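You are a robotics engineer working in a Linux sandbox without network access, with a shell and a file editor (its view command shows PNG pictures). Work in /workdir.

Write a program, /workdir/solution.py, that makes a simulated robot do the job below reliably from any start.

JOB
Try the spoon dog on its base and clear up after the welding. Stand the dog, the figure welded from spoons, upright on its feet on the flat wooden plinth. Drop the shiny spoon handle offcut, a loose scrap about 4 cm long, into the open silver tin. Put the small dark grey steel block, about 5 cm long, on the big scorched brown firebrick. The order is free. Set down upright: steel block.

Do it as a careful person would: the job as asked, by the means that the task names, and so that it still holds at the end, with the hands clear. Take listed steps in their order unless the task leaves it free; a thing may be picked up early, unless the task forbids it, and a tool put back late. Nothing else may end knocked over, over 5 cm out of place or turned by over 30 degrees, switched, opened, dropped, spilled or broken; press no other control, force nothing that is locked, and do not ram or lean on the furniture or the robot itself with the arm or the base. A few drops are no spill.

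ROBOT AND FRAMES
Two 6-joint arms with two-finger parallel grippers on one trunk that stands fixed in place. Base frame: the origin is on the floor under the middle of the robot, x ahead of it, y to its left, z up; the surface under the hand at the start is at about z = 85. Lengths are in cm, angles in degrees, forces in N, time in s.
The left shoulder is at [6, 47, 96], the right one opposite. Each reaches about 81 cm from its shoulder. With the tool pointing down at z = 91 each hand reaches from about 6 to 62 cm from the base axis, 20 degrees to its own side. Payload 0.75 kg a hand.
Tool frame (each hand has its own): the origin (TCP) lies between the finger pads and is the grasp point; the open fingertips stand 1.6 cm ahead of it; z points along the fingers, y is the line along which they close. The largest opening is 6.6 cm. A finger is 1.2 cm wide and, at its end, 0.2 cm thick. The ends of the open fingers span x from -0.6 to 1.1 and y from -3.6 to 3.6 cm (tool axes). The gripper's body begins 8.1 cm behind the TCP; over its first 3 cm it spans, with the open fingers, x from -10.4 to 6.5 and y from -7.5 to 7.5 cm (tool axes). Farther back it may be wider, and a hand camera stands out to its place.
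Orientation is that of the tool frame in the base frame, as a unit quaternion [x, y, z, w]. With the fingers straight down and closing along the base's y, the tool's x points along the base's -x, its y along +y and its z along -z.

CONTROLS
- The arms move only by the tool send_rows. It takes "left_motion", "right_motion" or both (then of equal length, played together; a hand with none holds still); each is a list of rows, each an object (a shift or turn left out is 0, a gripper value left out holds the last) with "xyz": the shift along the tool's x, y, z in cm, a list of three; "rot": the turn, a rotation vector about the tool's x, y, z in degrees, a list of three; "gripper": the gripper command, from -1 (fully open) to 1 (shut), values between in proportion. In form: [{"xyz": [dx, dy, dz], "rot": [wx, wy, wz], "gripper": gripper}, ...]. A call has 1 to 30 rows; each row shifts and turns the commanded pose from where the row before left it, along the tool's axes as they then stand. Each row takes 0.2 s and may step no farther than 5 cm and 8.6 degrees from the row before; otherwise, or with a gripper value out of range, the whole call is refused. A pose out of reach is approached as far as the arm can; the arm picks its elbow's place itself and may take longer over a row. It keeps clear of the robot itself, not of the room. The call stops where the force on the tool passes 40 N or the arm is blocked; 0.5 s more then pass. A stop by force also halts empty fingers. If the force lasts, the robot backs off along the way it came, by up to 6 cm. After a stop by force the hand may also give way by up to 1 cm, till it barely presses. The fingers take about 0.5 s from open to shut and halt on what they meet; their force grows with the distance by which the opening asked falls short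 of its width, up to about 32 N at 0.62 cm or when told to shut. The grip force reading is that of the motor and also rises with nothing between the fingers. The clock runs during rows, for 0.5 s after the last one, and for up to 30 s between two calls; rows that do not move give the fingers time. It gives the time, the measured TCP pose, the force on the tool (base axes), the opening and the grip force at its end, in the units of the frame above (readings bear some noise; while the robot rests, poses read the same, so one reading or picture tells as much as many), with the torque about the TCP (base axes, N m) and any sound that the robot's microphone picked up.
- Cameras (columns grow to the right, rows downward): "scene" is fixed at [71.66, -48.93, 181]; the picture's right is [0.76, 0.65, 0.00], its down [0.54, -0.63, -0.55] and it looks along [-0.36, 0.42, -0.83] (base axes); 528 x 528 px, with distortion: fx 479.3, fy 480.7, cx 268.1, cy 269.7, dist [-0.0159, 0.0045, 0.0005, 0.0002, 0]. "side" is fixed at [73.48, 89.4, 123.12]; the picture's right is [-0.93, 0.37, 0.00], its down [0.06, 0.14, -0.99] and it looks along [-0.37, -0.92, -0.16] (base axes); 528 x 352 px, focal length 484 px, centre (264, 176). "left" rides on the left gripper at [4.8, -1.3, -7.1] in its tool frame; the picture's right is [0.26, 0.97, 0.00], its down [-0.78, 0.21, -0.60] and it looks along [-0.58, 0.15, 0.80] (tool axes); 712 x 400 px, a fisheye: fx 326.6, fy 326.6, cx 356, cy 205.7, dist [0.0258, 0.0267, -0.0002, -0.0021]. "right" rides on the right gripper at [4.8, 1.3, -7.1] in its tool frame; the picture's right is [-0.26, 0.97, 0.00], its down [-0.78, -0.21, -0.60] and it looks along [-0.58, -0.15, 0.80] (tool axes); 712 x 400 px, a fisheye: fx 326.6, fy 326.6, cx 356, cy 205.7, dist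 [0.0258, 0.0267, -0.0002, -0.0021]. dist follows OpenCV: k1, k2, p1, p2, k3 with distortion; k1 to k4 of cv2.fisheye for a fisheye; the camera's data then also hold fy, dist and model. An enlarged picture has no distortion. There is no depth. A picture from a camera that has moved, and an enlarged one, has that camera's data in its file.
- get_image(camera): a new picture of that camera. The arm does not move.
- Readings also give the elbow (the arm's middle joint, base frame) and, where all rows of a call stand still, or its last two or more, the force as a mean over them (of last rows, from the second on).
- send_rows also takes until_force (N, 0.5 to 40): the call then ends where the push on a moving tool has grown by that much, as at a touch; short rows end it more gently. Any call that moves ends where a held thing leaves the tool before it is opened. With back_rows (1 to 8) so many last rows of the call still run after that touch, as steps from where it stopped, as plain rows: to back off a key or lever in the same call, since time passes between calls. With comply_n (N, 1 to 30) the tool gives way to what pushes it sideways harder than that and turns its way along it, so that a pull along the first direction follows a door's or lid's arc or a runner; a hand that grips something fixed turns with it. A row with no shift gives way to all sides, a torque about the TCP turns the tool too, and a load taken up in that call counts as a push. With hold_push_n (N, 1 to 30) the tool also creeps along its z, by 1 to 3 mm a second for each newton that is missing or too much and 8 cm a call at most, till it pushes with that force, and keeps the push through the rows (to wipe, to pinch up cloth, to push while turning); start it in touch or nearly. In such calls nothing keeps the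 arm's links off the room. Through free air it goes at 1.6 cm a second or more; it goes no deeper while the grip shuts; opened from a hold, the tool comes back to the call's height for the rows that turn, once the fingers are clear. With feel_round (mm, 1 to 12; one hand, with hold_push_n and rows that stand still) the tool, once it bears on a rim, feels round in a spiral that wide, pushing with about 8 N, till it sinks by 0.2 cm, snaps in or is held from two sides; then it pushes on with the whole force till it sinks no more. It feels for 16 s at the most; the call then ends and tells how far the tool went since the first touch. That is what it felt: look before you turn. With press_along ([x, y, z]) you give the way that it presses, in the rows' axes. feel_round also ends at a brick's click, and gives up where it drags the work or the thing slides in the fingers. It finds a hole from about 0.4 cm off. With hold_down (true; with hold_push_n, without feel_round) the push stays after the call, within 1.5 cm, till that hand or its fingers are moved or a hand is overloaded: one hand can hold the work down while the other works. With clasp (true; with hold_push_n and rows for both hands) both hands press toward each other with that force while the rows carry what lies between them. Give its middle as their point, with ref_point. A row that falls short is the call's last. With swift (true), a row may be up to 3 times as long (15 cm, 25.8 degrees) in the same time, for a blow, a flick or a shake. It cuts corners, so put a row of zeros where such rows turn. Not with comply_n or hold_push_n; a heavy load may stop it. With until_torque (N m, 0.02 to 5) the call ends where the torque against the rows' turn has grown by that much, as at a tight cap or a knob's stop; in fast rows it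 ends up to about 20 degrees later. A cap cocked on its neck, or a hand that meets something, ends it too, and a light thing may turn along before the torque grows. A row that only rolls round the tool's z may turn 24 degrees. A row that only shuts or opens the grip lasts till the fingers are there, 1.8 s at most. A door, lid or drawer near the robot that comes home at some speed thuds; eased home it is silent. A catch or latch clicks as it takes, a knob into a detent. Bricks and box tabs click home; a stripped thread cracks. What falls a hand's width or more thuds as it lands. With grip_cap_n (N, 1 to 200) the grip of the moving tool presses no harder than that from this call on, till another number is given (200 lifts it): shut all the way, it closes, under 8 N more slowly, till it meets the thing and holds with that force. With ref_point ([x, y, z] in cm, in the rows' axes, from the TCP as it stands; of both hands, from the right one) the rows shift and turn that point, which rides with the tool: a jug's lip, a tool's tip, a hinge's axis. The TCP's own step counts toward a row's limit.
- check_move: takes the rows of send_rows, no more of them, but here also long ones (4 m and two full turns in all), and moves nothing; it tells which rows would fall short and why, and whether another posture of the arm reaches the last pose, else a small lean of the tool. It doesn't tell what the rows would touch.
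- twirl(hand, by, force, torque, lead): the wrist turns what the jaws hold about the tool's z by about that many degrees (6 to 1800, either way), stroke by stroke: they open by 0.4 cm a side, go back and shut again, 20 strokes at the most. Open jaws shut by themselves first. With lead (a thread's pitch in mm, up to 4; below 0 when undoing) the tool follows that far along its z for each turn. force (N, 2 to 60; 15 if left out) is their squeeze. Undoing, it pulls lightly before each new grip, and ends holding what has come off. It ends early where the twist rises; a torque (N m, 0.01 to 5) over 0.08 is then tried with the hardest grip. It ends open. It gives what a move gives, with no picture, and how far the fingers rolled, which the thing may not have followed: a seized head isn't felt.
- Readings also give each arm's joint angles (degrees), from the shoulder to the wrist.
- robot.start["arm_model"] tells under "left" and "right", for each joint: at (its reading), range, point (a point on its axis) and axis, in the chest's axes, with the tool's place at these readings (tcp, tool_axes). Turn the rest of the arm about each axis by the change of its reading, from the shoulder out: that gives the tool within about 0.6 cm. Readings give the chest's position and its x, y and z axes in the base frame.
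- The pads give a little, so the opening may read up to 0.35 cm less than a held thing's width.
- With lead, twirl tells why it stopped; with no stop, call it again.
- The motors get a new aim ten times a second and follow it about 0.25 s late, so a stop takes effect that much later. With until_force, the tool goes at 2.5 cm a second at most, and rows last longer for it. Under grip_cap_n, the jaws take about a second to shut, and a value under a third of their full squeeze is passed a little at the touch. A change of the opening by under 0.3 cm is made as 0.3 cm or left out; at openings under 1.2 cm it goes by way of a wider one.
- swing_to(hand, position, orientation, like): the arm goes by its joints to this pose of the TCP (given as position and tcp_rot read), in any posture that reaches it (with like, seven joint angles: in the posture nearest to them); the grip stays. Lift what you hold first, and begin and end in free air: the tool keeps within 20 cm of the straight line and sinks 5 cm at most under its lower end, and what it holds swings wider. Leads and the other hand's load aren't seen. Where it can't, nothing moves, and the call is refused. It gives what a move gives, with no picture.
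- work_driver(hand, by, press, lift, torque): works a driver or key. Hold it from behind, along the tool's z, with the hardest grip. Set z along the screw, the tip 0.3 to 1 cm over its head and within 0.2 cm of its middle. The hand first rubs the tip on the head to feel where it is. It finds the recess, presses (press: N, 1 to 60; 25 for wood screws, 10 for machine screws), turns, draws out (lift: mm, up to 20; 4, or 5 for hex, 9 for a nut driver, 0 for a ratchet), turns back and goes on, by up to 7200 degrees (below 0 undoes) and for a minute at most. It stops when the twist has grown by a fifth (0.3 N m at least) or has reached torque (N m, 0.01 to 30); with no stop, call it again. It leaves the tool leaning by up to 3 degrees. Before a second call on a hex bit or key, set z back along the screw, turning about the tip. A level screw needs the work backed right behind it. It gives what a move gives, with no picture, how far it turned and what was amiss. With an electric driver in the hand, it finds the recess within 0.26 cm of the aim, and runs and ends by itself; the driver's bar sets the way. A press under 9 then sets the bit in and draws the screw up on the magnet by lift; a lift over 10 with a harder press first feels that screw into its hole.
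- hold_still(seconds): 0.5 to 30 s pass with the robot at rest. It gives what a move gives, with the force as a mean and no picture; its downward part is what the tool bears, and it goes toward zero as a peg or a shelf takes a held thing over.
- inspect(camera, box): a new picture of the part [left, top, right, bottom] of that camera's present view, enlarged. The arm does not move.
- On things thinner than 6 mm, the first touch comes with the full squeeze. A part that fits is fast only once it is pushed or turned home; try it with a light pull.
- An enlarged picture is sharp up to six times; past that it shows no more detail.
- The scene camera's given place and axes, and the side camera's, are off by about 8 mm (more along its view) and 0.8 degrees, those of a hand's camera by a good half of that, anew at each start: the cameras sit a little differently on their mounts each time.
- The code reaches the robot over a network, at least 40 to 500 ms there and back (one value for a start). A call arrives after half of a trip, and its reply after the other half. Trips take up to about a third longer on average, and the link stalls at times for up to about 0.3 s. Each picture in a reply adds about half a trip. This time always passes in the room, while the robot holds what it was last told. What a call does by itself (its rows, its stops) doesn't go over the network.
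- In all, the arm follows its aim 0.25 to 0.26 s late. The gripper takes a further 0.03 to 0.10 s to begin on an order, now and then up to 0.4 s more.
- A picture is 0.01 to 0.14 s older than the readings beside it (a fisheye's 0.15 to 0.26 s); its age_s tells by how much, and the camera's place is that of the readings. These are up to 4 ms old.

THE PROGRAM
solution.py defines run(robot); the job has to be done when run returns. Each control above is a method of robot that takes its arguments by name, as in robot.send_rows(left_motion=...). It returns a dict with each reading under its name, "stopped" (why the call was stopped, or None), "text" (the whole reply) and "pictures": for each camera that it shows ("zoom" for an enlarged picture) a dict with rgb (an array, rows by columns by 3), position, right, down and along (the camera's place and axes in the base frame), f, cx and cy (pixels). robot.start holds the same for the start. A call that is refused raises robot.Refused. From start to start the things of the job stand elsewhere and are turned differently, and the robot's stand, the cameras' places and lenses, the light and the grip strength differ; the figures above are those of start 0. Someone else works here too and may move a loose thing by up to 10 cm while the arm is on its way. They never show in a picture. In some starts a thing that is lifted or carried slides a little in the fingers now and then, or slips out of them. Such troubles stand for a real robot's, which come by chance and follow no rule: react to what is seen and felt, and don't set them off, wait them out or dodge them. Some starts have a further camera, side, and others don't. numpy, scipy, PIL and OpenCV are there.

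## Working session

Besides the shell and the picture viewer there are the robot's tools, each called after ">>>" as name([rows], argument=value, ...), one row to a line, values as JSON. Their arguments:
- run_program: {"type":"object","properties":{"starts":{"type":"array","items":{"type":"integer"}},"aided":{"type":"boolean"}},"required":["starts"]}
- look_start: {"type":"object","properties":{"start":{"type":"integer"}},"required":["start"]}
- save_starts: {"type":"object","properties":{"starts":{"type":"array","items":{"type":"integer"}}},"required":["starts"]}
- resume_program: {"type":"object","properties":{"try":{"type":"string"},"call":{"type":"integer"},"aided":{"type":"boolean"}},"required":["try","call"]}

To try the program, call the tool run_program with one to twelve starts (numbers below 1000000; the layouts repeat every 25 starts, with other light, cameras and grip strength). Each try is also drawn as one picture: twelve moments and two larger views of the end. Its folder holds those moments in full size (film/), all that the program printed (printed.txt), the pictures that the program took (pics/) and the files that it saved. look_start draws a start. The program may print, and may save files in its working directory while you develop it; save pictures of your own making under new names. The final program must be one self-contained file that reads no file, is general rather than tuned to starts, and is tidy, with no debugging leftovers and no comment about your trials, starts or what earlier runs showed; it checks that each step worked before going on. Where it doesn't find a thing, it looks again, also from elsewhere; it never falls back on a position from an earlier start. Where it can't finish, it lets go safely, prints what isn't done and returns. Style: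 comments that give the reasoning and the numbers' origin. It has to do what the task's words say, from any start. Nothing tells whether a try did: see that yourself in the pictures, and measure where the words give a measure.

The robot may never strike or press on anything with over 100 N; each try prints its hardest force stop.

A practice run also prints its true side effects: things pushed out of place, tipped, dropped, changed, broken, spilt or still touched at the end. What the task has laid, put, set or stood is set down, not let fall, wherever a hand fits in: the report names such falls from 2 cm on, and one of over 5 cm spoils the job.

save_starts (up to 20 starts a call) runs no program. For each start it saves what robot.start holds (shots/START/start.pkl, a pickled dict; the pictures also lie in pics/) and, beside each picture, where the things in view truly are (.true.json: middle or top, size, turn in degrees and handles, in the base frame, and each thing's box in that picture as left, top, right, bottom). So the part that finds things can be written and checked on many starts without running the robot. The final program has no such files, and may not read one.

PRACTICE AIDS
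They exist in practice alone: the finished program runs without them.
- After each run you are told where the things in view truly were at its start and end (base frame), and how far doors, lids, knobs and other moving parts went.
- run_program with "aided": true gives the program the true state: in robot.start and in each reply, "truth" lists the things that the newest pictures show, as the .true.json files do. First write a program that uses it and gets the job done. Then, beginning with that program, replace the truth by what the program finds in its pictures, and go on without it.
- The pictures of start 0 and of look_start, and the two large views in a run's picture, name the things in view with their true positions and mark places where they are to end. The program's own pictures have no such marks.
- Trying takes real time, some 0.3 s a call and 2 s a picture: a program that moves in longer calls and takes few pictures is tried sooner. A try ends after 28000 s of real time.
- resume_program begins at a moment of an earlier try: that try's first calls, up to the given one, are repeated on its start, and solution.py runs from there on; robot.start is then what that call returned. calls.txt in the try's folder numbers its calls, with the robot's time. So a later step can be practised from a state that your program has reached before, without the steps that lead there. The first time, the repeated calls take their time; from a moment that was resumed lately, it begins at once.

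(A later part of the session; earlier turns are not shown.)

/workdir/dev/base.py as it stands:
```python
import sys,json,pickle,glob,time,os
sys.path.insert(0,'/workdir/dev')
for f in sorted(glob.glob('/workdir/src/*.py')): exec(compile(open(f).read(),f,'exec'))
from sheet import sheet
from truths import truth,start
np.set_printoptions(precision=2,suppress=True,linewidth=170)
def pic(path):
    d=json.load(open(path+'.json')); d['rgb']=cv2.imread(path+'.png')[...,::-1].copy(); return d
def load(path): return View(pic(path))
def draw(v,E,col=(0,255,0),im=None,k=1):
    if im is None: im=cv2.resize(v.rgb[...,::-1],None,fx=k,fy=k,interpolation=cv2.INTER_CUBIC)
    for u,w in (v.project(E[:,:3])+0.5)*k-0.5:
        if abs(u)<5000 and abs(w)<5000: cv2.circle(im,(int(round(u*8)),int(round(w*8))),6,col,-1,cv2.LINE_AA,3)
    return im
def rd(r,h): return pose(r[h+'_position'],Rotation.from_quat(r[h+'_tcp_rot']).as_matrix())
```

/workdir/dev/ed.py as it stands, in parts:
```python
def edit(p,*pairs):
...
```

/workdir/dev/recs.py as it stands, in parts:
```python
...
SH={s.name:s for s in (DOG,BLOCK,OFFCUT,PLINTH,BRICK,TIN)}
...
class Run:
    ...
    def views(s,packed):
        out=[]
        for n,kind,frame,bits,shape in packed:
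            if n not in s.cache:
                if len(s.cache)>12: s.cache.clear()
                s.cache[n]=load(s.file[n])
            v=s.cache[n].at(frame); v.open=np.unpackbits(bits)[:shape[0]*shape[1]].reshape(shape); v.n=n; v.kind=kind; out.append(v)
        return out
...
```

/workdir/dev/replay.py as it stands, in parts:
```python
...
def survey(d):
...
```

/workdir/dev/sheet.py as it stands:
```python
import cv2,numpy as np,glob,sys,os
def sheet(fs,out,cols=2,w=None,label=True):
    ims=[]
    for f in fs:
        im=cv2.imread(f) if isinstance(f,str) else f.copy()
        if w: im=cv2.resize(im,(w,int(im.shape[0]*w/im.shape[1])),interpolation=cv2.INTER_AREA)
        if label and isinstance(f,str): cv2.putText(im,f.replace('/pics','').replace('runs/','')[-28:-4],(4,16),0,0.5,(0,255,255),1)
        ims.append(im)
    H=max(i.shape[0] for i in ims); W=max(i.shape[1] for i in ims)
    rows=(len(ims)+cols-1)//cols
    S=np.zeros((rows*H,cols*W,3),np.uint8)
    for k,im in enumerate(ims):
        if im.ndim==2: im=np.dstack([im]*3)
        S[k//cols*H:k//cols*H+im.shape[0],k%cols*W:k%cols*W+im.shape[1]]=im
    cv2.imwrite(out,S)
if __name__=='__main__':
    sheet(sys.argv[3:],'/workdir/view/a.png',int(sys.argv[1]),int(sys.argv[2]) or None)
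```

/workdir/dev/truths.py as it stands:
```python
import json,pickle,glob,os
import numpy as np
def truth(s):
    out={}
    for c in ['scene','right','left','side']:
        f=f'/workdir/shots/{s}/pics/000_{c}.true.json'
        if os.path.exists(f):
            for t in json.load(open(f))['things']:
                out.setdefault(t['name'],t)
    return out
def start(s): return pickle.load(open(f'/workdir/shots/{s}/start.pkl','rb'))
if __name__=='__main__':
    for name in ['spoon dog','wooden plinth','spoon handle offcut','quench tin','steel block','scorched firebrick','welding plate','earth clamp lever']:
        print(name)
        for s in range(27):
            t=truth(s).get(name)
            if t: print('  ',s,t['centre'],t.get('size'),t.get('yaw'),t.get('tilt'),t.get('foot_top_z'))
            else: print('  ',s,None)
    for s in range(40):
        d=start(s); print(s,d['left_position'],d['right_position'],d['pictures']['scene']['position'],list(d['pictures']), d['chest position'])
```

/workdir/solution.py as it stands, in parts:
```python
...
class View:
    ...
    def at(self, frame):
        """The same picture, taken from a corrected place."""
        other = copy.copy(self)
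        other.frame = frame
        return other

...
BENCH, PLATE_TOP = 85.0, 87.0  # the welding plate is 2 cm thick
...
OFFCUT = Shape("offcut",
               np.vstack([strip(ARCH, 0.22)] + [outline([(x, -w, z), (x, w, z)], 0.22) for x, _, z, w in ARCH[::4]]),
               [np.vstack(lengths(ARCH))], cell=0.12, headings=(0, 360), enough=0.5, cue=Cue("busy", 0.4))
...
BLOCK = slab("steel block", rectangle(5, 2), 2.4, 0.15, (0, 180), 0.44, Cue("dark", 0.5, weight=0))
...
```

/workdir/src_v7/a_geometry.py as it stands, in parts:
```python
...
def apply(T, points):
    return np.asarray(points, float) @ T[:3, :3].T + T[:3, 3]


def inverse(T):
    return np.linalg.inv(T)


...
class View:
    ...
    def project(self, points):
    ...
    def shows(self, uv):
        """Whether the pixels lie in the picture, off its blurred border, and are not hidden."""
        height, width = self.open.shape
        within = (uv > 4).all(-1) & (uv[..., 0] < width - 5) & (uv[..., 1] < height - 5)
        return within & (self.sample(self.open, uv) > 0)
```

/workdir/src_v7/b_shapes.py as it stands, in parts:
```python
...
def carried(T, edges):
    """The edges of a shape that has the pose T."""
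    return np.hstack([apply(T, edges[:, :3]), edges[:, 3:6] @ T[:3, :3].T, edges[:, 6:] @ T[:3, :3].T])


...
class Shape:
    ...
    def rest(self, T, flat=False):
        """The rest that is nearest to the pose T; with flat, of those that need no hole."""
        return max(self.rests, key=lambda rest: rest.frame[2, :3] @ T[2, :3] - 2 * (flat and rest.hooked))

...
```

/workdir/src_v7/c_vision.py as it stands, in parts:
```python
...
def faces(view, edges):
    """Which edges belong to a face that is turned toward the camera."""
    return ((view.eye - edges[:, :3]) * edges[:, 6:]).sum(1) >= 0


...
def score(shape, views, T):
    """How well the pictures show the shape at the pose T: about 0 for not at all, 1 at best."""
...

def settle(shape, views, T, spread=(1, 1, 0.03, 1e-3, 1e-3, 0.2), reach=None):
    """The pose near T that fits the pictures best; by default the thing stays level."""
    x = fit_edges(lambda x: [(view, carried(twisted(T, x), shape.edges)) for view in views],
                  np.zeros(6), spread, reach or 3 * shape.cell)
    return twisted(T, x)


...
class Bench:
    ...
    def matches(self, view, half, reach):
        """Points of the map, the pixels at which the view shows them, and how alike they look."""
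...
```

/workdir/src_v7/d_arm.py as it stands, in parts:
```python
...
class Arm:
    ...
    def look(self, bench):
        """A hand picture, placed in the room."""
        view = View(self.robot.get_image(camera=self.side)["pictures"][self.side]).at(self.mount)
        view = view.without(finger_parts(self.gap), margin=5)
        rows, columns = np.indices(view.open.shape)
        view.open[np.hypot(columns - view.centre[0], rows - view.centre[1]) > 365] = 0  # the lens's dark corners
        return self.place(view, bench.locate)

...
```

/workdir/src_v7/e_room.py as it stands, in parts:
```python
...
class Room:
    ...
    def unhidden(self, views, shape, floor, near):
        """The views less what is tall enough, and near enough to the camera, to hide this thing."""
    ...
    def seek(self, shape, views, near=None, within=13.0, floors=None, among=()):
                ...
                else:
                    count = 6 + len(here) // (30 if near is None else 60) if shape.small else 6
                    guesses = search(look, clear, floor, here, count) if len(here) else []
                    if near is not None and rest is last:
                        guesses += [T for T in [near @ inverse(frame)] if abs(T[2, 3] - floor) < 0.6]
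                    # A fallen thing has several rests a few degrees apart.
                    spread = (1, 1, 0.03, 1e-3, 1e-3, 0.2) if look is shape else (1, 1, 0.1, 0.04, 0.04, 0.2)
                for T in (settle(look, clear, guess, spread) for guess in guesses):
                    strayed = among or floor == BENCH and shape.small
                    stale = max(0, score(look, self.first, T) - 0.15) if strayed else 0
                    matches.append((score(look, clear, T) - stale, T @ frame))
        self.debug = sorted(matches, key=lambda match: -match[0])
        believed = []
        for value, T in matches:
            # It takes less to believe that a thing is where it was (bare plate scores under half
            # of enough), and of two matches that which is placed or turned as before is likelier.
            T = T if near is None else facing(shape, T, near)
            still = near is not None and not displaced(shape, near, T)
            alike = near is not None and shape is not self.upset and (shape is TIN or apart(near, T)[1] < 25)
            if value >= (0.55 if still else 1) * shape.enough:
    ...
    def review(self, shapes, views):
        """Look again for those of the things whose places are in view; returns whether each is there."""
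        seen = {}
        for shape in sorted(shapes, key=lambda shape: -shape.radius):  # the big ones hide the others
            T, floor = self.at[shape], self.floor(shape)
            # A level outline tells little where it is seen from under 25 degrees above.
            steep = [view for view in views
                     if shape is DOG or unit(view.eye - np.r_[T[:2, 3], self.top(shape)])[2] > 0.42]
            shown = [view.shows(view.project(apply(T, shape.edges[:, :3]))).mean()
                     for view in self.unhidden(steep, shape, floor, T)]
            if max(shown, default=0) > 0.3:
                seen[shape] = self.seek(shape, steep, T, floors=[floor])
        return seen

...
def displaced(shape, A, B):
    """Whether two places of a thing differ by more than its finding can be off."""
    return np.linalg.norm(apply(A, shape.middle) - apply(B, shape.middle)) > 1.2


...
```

```bash
cd /workdir/dev && cat > q74.py <<'E'
from base import *
D={}
for p in (0,1): D.update(pickle.load(open(f'q73_{p}.pkl','rb')))
NM={'offcut':'spoon handle offcut','steel block':'steel block'}
def rows(d,name):
    s=int(d.split('start')[1])%25
    t=None
    for k in (s,s+25):
        if os.path.exists(f'/workdir/shots/{k}') and NM[name] in truth(k) and 'welding plate' in truth(k): t=truth(k); break
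    if t is None: return None
    rel=np.array(t[NM[name]]['centre'])-t['welding plate']['centre']
    c=apply(D[d]['plate'],rel)
    return [(v,np.hypot(*(T[:3,3]-c)[:2]),per,T) for v,T,per in D[d][name]]
if __name__=='__main__':
  for name in NM:
    print(name,len(D))
    for k in (0,0.15,0.3,0.5,1.0):
        M=[]
        for d in D:
            R=rows(d,name)
            if R is None: continue
            f=lambda v,per:v*per[:,0].sum()/(per[:,0].sum()+k+1e-9)
            tr=[f(v,per) for v,e,per,T in R if e<2]; fa=[f(v,per) for v,e,per,T in R if e>3]
            M.append((round(max(tr,default=0)-max(fa,default=0),2),d[:3]+d[9:]))
        M.sort(); print(k,len(M),[(float(a),b) for a,b in M[:8]],np.median([m[0] for m in M]))
    for d in D:
        R=rows(d,name)
        if R is None: continue
        tr=[r for r in R if r[1]<2]; fa=[r for r in R if r[1]>3]
        if not tr or tr[0][0]-(fa[0][0] if fa else 0)<0.13 or tr[0][0]<0.52:
            print(d,'true',tr and (round(tr[0][0],2),tr[0][2][tr[0][2][:,0]>0].round(2).tolist()),'false',fa and (round(fa[0][0],2),(inverse(D[d]['plate'])@fa[0][3])[:2,3],fa[0][2][fa[0][2][:,0]>0].round(2).tolist()))
E
sleep 200; tail -n 2 q73_0.txt q73_1.txt; grep -c . q73_?.txt; grep ERR q73_?.txt; python3 q74.py
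```

```text
==> q73_0.txt <==
032_start1005 19 [np.float64(0.56), np.float64(0.5), np.float64(0.29)]
032_start1003 20 [np.float64(0.6), np.float64(0.51), np.float64(0.42)]

==> q73_1.txt <==
032_start1004 18 [np.float64(0.68), np.float64(0.56), np.float64(0.42)]
032_start1002 21 [np.float64(0.55), np.float64(0.51), np.float64(0.49)]
q73_0.txt:44
q73_1.txt:44
offcut 88
0 88 [(0.0, '038234'), (-0.0, '0581058'), (0.02, '0581049'), (0.03, '0321002'), (0.05, '039228'), (0.05, '0581056'), (0.06, '039227'), (0.06, '0581048')] 0.24
0.15 88 [(0.04, '038234'), (0.04, '0581049'), (0.06, '0581048'), (0.07, '039227'), (0.07, '0581058'), (0.1, '0321002'), (0.1, '039228'), (0.1, '039229')] 0.24
0.3 88 [(0.06, '0581048'), (0.06, '0581049'), (0.07, '038234'), (0.08, '039227'), (0.09, '039229'), (0.11, '0581058'), (0.12, '0581056'), (0.12, '0581059')] 0.24
0.5 88 [(0.06, '0581048'), (0.07, '0581049'), (0.09, '039227'), (0.09, '039229'), (0.1, '038234'), (0.14, '0581059'), (0.15, '0321009'), (0.15, '039228')] 0.24
1.0 88 [(0.06, '0581048'), (0.09, '039229'), (0.09, '0581049'), (0.11, '039227'), (0.12, '038234'), (0.13, '0451023'), (0.14, '038243'), (0.14, '0521026')] 0.21
058_start1059 true (np.float64(0.57), [[0.66, 0.68], [1.0, 0.56], [1.0, 0.51]]) false (np.float64(0.48), array([ 13.07, -25.38]), [[0.62, 0.47], [0.62, 0.5]])
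058_start1049 true (np.float64(0.53), [[0.23, 0.46], [1.0, 0.51], [1.0, 0.57]]) false (np.float64(0.51), array([ 13.74, -20.43]), [[0.49, 0.51], [0.7, 0.51]])
057_start1041 true (np.float64(0.57), [[1.0, 0.59], [1.0, 0.53], [1.0, 0.59]]) false (np.float64(0.47), array([ 12.61, -23.03]), [[0.45, 0.43], [0.26, 0.55]])
052_start1025 true (np.float64(0.57), [[1.0, 0.69], [1.0, 0.42], [1.0, 0.6]]) false (np.float64(0.45), array([ 15.36, -12.69]), [[1.0, 0.45]])
045_start1021 true (np.float64(0.61), [[1.0, 0.75], [0.98, 0.48], [1.0, 0.61]]) false (np.float64(0.49), array([13.35, 28.35]), [[0.19, 0.42], [0.57, 0.52]])
045_start1019 true (np.float64(0.58), [[0.87, 0.74], [1.0, 0.4], [1.0, 0.62]]) false (np.float64(0.47), array([3.44, 9.59]), [[0.7, 0.47]])
039_start229 true (np.float64(0.47), [[1.0, 0.39], [1.0, 0.53], [1.0, 0.49]]) false (np.float64(0.37), array([12.26,  6.76]), [[1.0, 0.3], [0.53, 0.48], [1.0, 0.4]])
039_start227 true (np.float64(0.66), [[0.87, 0.81], [0.91, 0.78], [1.0, 0.49], [1.0, 0.6]]) false (np.float64(0.61), array([  9.65, -16.02]), [[0.57, 0.51], [0.47, 0.76], [0.64, 0.57], [0.53, 0.61]])
058_start1058 true (np.float64(0.54), [[1.0, 0.64], [1.0, 0.44], [1.0, 0.55]]) false (np.float64(0.55), array([13.34, 28.61]), [[0.7, 0.55]])
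058_start1056 true (np.float64(0.6), [[0.87, 0.76], [0.96, 0.49], [1.0, 0.55]]) false (np.float64(0.54), array([  9.94, -26.27]), [[0.57, 0.57], [0.4, 0.5]])
058_start1050 true (np.float64(0.56), [[0.68, 0.67], [1.0, 0.4], [1.0, 0.65]]) false (np.float64(0.45), array([2.27, 9.75]), [[0.83, 0.45]])
058_start1048 true (np.float64(0.59), [[0.94, 0.76], [1.0, 0.46], [1.0, 0.54]]) false (np.float64(0.53), array([ 12.23, -19.62]), [[0.77, 0.49], [0.55, 0.7], [0.6, 0.41], [0.47, 0.54]])
039_start228 true (np.float64(0.51), [[0.32, 0.62], [0.96, 0.41], [1.0, 0.57]]) false (np.float64(0.46), array([  9.21, -25.58]), [[0.68, 0.47]])
038_start234 true (np.float64(0.54), [[0.6, 0.67], [0.96, 0.51], [1.0, 0.49]]) false (np.float64(0.54), array([ 12.69, -25.95]), [[0.62, 0.49], [0.38, 0.61]])
032_start1002 true (np.float64(0.55), [[1.0, 0.66], [1.0, 0.45], [1.0, 0.53]]) false (np.float64(0.51), array([13.35, 28.5 ]), [[0.7, 0.51]])
steel block 88
0 88 [(0.24, '0571038'), (0.25, '0571037'), (0.26, '0451013'), (0.27, '0321002'), (0.27, '0581052'), (0.28, '0451014'), (0.29, '0521026'), (0.31, '0451015')] 0.39
0.15 88 [(0.26, '0571037'), (0.27, '0451013'), (0.27, '0571038'), (0.27, '0581052'), (0.28, '0321002'), (0.29, '0521026'), (0.3, '0451014'), (0.31, '0451015')] 0.385
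0.3 88 [(0.27, '0571037'), (0.27, '0581052'), (0.28, '0451013'), (0.28, '0521026'), (0.28, '0571038'), (0.29, '0321002'), (0.31, '0451014'), (0.31, '0451015')] 0.38
0.5 88 [(0.27, '0571037'), (0.27, '0581052'), (0.28, '0451013'), (0.28, '0521026'), (0.29, '0321002'), (0.29, '0571038'), (0.3, '039230'), (0.31, '038243')] 0.365
1.0 88 [(0.25, '0521026'), (0.25, '0581052'), (0.26, '0571037'), (0.27, '039230'), (0.27, '0451013'), (0.28, '0321002'), (0.28, '043226'), (0.28, '044244')] 0.335
```

```bash
cd /workdir/dev && sleep 150; cat > q75.py <<'E'
from q74 import *
print(len(D))
for name in NM:
    print(name)
    for k in (0,0.2,0.3,0.4,0.6):
        M=[];TR=[];FA=[]
        for d in D:
            R=rows(d,name)
            if R is None: continue
            f=lambda v,per:v-k*(1-per[:,0].max())
            tr=max([f(v,per) for v,e,per,T in R if e<2],default=0); fa=max([f(v,per) for v,e,per,T in R if e>3],default=0)
            M.append((round(tr-fa,2),d[:3]+d[9:])); TR.append(tr); FA.append(fa)
        M.sort(); print(k,len(M),[(float(a),b) for a,b in M[:5]],'true',np.sort(TR)[:6],'false',np.sort(FA)[::-1][:6])
E
python3 q75.py; pgrep -f q73
```

```text
98
offcut
0 98 [(0.0, '038234'), (-0.0, '0581058'), (0.02, '0581049'), (0.03, '0321002'), (0.05, '039228')] true [0.47 0.51 0.52 0.52 0.53 0.53] false [0.61 0.55 0.54 0.54 0.53 0.51]
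0.2 98 [(0.06, '0581058'), (0.08, '038234'), (0.08, '0581049'), (0.09, '0321002'), (0.1, '039229')] true [0.47 0.51 0.52 0.52 0.53 0.53] false [0.53 0.49 0.48 0.46 0.46 0.45]
0.3 98 [(0.09, '0581058'), (0.1, '039229'), (0.11, '0521025'), (0.11, '0581049'), (0.12, '0321002')] true [0.47 0.51 0.52 0.52 0.53 0.53] false [0.5  0.46 0.46 0.45 0.42 0.42]
0.4 98 [(0.1, '039229'), (0.11, '0521025'), (0.12, '0581058'), (0.14, '0581049'), (0.15, '0321002')] true [0.47 0.51 0.52 0.52 0.53 0.53] false [0.46 0.45 0.44 0.43 0.42 0.41]
0.6 98 [(0.1, '039229'), (0.11, '0521025'), (0.15, '0321009'), (0.16, '0571041'), (0.16, '0571045')] true [0.47 0.51 0.52 0.52 0.53 0.53] false [0.45 0.42 0.41 0.4  0.39 0.39]
steel block
0 98 [(0.24, '0571038'), (0.25, '0571037'), (0.26, '0451013'), (0.27, '0321002'), (0.27, '0581052')] true [0.54 0.54 0.54 0.56 0.56 0.56] false [0.38 0.36 0.36 0.36 0.35 0.34]
0.2 98 [(0.32, '0571038'), (0.33, '0571037'), (0.34, '0451013'), (0.34, '0581052'), (0.35, '0321002')] true [0.54 0.54 0.54 0.56 0.56 0.56] false [0.3  0.27 0.27 0.27 0.26 0.24]
0.3 98 [(0.35, '0581049'), (0.37, '031210'), (0.37, '043226'), (0.37, '0571037'), (0.37, '0571038')] true [0.54 0.54 0.54 0.56 0.56 0.56] false [0.26 0.24 0.23 0.23 0.23 0.23]
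0.4 98 [(0.35, '0581049'), (0.37, '031210'), (0.37, '043226'), (0.38, '038244'), (0.38, '044244')] true [0.54 0.54 0.54 0.56 0.56 0.56] false [0.23 0.22 0.22 0.22 0.21 0.2 ]
0.6 98 [(0.35, '0581049'), (0.37, '031210'), (0.37, '043226'), (0.39, '038244'), (0.39, '039226')] true [0.54 0.54 0.54 0.56 0.56 0.56] false [0.23 0.22 0.22 0.21 0.19 0.19]
```

```bash
cd /workdir/dev && cat > q76.py <<'E'
from recs import *
for d in sorted(glob.glob('/workdir/runs/0*')):
    if int(os.path.basename(d)[:3])<26 or not os.path.exists(d+'/rec.pkl'): continue
    try: R=Run(d)
    except Exception as e: continue
    for r in R.rec:
        if r[0]!='seek' or not SH[r[1]].small or not r[7] or r[3] is None or not r[8]: continue
        shape=SH[r[1]]; T=r[5][r[1]]
        if not displaced(shape,r[3],T): continue
        try: views=R.views(r[2])
        except Exception: continue
        room=R.room(r[5]); frame,look,_=shape.rest(T); L=T@inverse(frame)
        clear=room.unhidden(views,shape,L[2,3],r[3]); E=carried(L,look.edges)
        sh=[(w.shows(w.project(E[:,:3]))&faces(w,E)).sum()/faces(w,E).sum() for w in clear]
        err=np.hypot(*(apply(R.W,r[6]['centre'])-T[:3,3])[:2]) if r[6] else -1
        v=r[8][0][0]
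        print(os.path.basename(d),r[1],len(views),f'v {v:.2f} whole {max(sh):.2f} -> {v-.4*(1-max(sh)):.2f} err {err:.1f}','***' if v-.4*(1-max(sh))<shape.enough else '')
E
timeout 560 python3 -u q76.py
```

```text
026_start112 steel block 6 v 0.51 whole 1.00 -> 0.51 err 0.2 
026_start116 steel block 1 v 0.45 whole 1.00 -> 0.45 err 8.0 
026_start116 steel block 2 v 0.46 whole 1.00 -> 0.46 err 0.1 
026_start120 steel block 2 v 0.63 whole 0.62 -> 0.48 err 0.1 
026_start122 steel block 2 v 0.74 whole 1.00 -> 0.74 err 0.2 
027_start108 steel block 2 v 0.71 whole 1.00 -> 0.71 err 0.2 
028_start0 offcut 7 v 0.59 whole 0.57 -> 0.42 err 16.4 ***
028_start0 offcut 2 v 0.70 whole 0.72 -> 0.59 err 19.2 
028_start0 offcut 6 v 0.60 whole 1.00 -> 0.60 err 24.0 
028_start1 offcut 6 v 0.66 whole 1.00 -> 0.66 err 0.4 
028_start1 steel block 1 v 0.45 whole 0.65 -> 0.31 err 1.2 ***
028_start1 steel block 2 v 0.48 whole 1.00 -> 0.48 err 0.2 
028_start7 steel block 6 v 0.44 whole 1.00 -> 0.44 err 2.2 
028_start7 offcut 2 v 0.55 whole 1.00 -> 0.55 err 5.4 
028_start7 steel block 2 v 0.52 whole 0.94 -> 0.50 err 0.1 
028_start7 offcut 2 v 0.62 whole 1.00 -> 0.62 err 5.7 
028_start7 offcut 6 v 0.74 whole 0.81 -> 0.67 err 0.1 
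029_start0 steel block 2 v 0.71 whole 1.00 -> 0.71 err 0.1 
029_start0 steel block 6 v 0.60 whole 1.00 -> 0.60 err 1.3 
029_start0 steel block 7 v 0.64 whole 1.00 -> 0.64 err 1.3 
029_start0 offcut 6 v 0.58 whole 1.00 -> 0.58 err 0.1 
029_start0 offcut 7 v 0.58 whole 1.00 -> 0.58 err 0.1 
029_start0 offcut 2 v 0.71 whole 1.00 -> 0.71 err 0.3 
029_start1 offcut 5 v 0.74 whole 1.00 -> 0.74 err 0.2 
029_start1 offcut 6 v 0.74 whole 1.00 -> 0.74 err 0.2 
029_start1 steel block 2 v 0.69 whole 1.00 -> 0.69 err 0.2 
029_start13 offcut 5 v 0.82 whole 1.00 -> 0.82 err 0.3 
029_start13 offcut 6 v 0.73 whole 1.00 -> 0.73 err 0.3 
029_start13 steel block 5 v 0.68 whole 1.00 -> 0.68 err 1.4 
029_start13 steel block 6 v 0.64 whole 1.00 -> 0.64 err 1.4 
029_start8 offcut 6 v 0.62 whole 1.00 -> 0.62 err 0.7 
029_start8 offcut 7 v 0.62 whole 1.00 -> 0.62 err 0.7 
030_start214 steel block 2 v 0.68 whole 1.00 -> 0.68 err 0.2 
031_start217 steel block 2 v 0.71 whole 1.00 -> 0.71 err 0.2 
038_start225 steel block 5 v 0.75 whole 1.00 -> 0.75 err 0.1 
038_start225 steel block 6 v 0.71 whole 1.00 -> 0.71 err 0.1 
038_start233 steel block 2 v 0.61 whole 1.00 -> 0.61 err 0.2 
038_start248 offcut 2 v 0.71 whole 1.00 -> 0.71 err 0.2 
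039_start227 steel block 2 v 0.46 whole 1.00 -> 0.46 err 0.2 
039_start230 offcut 2 v 0.51 whole 1.00 -> 0.51 err 64.6 
039_start230 offcut 2 v 0.62 whole 1.00 -> 0.62 err 67.3 
039_start230 offcut 2 v 0.60 whole 1.00 -> 0.60 err 66.2 
039_start244 offcut 2 v 0.58 whole 0.87 -> 0.53 err 7.1 
039_start244 offcut 2 v 0.52 whole 1.00 -> 0.52 err 0.9 
043_start226 steel block 6 v 0.62 whole 1.00 -> 0.62 err 0.1 
043_start226 steel block 7 v 0.61 whole 1.00 -> 0.61 err 0.1 
043_start230 steel block 2 v 0.65 whole 1.00 -> 0.65 err 0.2 
043_start239 offcut 7 v 0.53 whole 1.00 -> 0.53 err 24.3 
043_start244 offcut 6 v 0.52 whole 1.00 -> 0.52 err 0.4 
043_start244 offcut 7 v 0.51 whole 1.00 -> 0.51 err 0.2 
043_start244 steel block 6 v 0.65 whole 1.00 -> 0.65 err 0.2 
043_start244 steel block 7 v 0.64 whole 1.00 -> 0.64 err 0.2 
044_start240 steel block 5 v 0.59 whole 1.00 -> 0.59 err 0.2 
044_start240 steel block 6 v 0.57 whole 1.00 -> 0.57 err 0.2 
044_start244 steel block 6 v 0.73 whole 1.00 -> 0.73 err 0.1 
044_start244 steel block 7 v 0.70 whole 1.00 -> 0.70 err 0.1 
050_start232 offcut 7 v 0.58 whole 1.00 -> 0.58 err 0.8 
050_start243 offcut 6 v 0.50 whole 1.00 -> 0.50 err 0.2 
056_start11 steel block 6 v 0.77 whole 1.00 -> 0.77 err 1.2 
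056_start11 steel block 7 v 0.68 whole 1.00 -> 0.68 err 1.1 
056_start21 steel block 6 v 0.80 whole 1.00 -> 0.80 err 1.2 
056_start21 steel block 6 v 0.80 whole 1.00 -> 0.80 err 1.2 
056_start21 steel block 2 v 0.85 whole 1.00 -> 0.85 err 1.2 
056_start25 steel block 7 v 0.81 whole 1.00 -> 0.81 err 1.3 
056_start25 steel block 8 v 0.70 whole 1.00 -> 0.70 err 1.2 
```

```bash
cd /workdir && cat > /tmp/e.py <<'E'
import sys; sys.path.insert(0,'/workdir/dev')
from ed import edit
edit('src/e_room.py',
('''                    strayed = among or floor == BENCH and shape.small
                    stale = max(0, score(look, self.first, T) - 0.15) if strayed else 0
                    matches.append((score(look, clear, T) - stale, T @ frame))
''','''                    value = score(look, clear, T)
                    if among or floor == BENCH and shape.small:
                        value -= max(0, score(look, self.first, T) - 0.15)
                    # Half of a small outline fits the brick's jags as well as the whole fits the thing.
                    # So at a new place, a match that no view shows whole needs 0.2 more for a hidden half.
                    if shape.small and (near is None or displaced(shape, near, T @ frame)):
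                        value -= 0.4 * (1 - in_sight(look, clear, T))
                    matches.append((value, T @ frame))
'''),
('''            shown = [view.shows(view.project(apply(T, shape.edges[:, :3]))).mean()
                     for view in self.unhidden(steep, shape, floor, T)]
            if max(shown, default=0) > 0.3:
''','''            if in_sight(shape, self.unhidden(steep, shape, floor, T), T) > 0.3:
'''))
edit('src/c_vision.py',
('''def settle(shape, views, T,''','''def in_sight(shape, views, T):
    """The largest share of a shape's edges that any one of the views shows."""
    return max((view.shows(view.project(apply(T, shape.edges[:, :3]))).mean() for view in views), default=0)


def settle(shape, views, T,'''))
E
python3 /tmp/e.py && ./build.sh && diff solution.py /tmp/solution_v7.py; awk 'length>120' solution.py | wc -l
cat > dev/q77.py <<'E'
from replay import *
import q74
for d in sys.argv[1:]:
    room,_=survey(d); q74.D[d]['plate']=room.bench.plate
    out=[]
    for sh in (OFFCUT,BLOCK):
        q74.D[d][sh.name]=[(0,room.at[sh],None)] if sh in room.at else []
        out.append([round(float(r[1]),2) for r in q74.rows(d,sh.name)])
    m=room.debug; print(d,out,round(m[0][0],2),round(max(v for v,T in m if np.linalg.norm((T-m[0][1])[:3,3])>3),2),flush=True)
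E
cd dev; export OMP_NUM_THREADS=1; python3 -u q77.py 058_start1058 058_start1049 038_start234 032_start1002 039_start227 & python3 -u q77.py 039_start228 039_start229 058_start1048 058_start1056 039_start230; wait
```

```text
573,577d572
< def in_sight(shape, views, T):
<     """The largest share of a shape's edges that any one of the views shows."""
<     return max((view.shows(view.project(apply(T, shape.edges[:, :3]))).mean() for view in views), default=0)
< 
< 
1116,1123c1111,1113
<                     value = score(look, clear, T)
<                     if among or floor == BENCH and shape.small:
<                         value -= max(0, score(look, self.first, T) - 0.15)
<                     # Half of a small outline fits the brick's jags as well as the whole fits the thing.
<                     # So at a new place, a match that no view shows whole needs 0.2 more for a hidden half.
<                     if shape.small and (near is None or displaced(shape, near, T @ frame)):
<                         value -= 0.4 * (1 - in_sight(look, clear, T))
<                     matches.append((value, T @ frame))
---
>                     strayed = among or floor == BENCH and shape.small
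>                     stale = max(0, score(look, self.first, T) - 0.15) if strayed else 0
>                     matches.append((score(look, clear, T) - stale, T @ frame))
1149c1139,1141
<             if in_sight(shape, self.unhidden(steep, shape, floor, T), T) > 0.3:
---
>             shown = [view.shows(view.project(apply(T, shape.edges[:, :3]))).mean()
>                      for view in self.unhidden(steep, shape, floor, T)]
>             if max(shown, default=0) > 0.3:
0
058_start1058 [[0.2], [0.15]] 0.54 0.43
039_start228 [[0.11], [0.17]] 0.51 0.33
058_start1049 [[1.03], [0.15]] 0.53 0.39
039_start229 [[], [0.14]] 0.47 0.37
038_start234 [[0.86], [0.16]] 0.54 0.38
058_start1048 [[0.17], [0.17]] 0.59 0.44
058_start1056 [[0.16], [0.19]] 0.6 0.37
032_start1002 [[0.14], [0.12]] 0.55 0.39
039_start230 [[0.19], [0.19]] 0.54 0.28
039_start227 [[0.12], [0.11]] 0.66 0.46
```

```bash
cd /workdir && cat > /tmp/e.py <<'E'
import sys; sys.path.insert(0,'/workdir/dev')
from ed import edit
edit('src/e_room.py',
('''                    # Half of a small outline fits the brick's jags as well as the whole fits the thing.
                    # So at a new place, a match that no view shows whole needs 0.2 more for a hidden half.
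''','''                    # Half of a small outline fits many a corner as well (0.6) as the whole fits the thing.
                    # So at a new place a hidden half costs 0.2, which puts such a match under enough.
'''))
E
python3 /tmp/e.py && ./build.sh && awk 'length>120' solution.py | wc -l && cp solution.py /tmp/solution_v8.py && rm -rf src_v8 && cp -r src src_v8
```

```text
0
```

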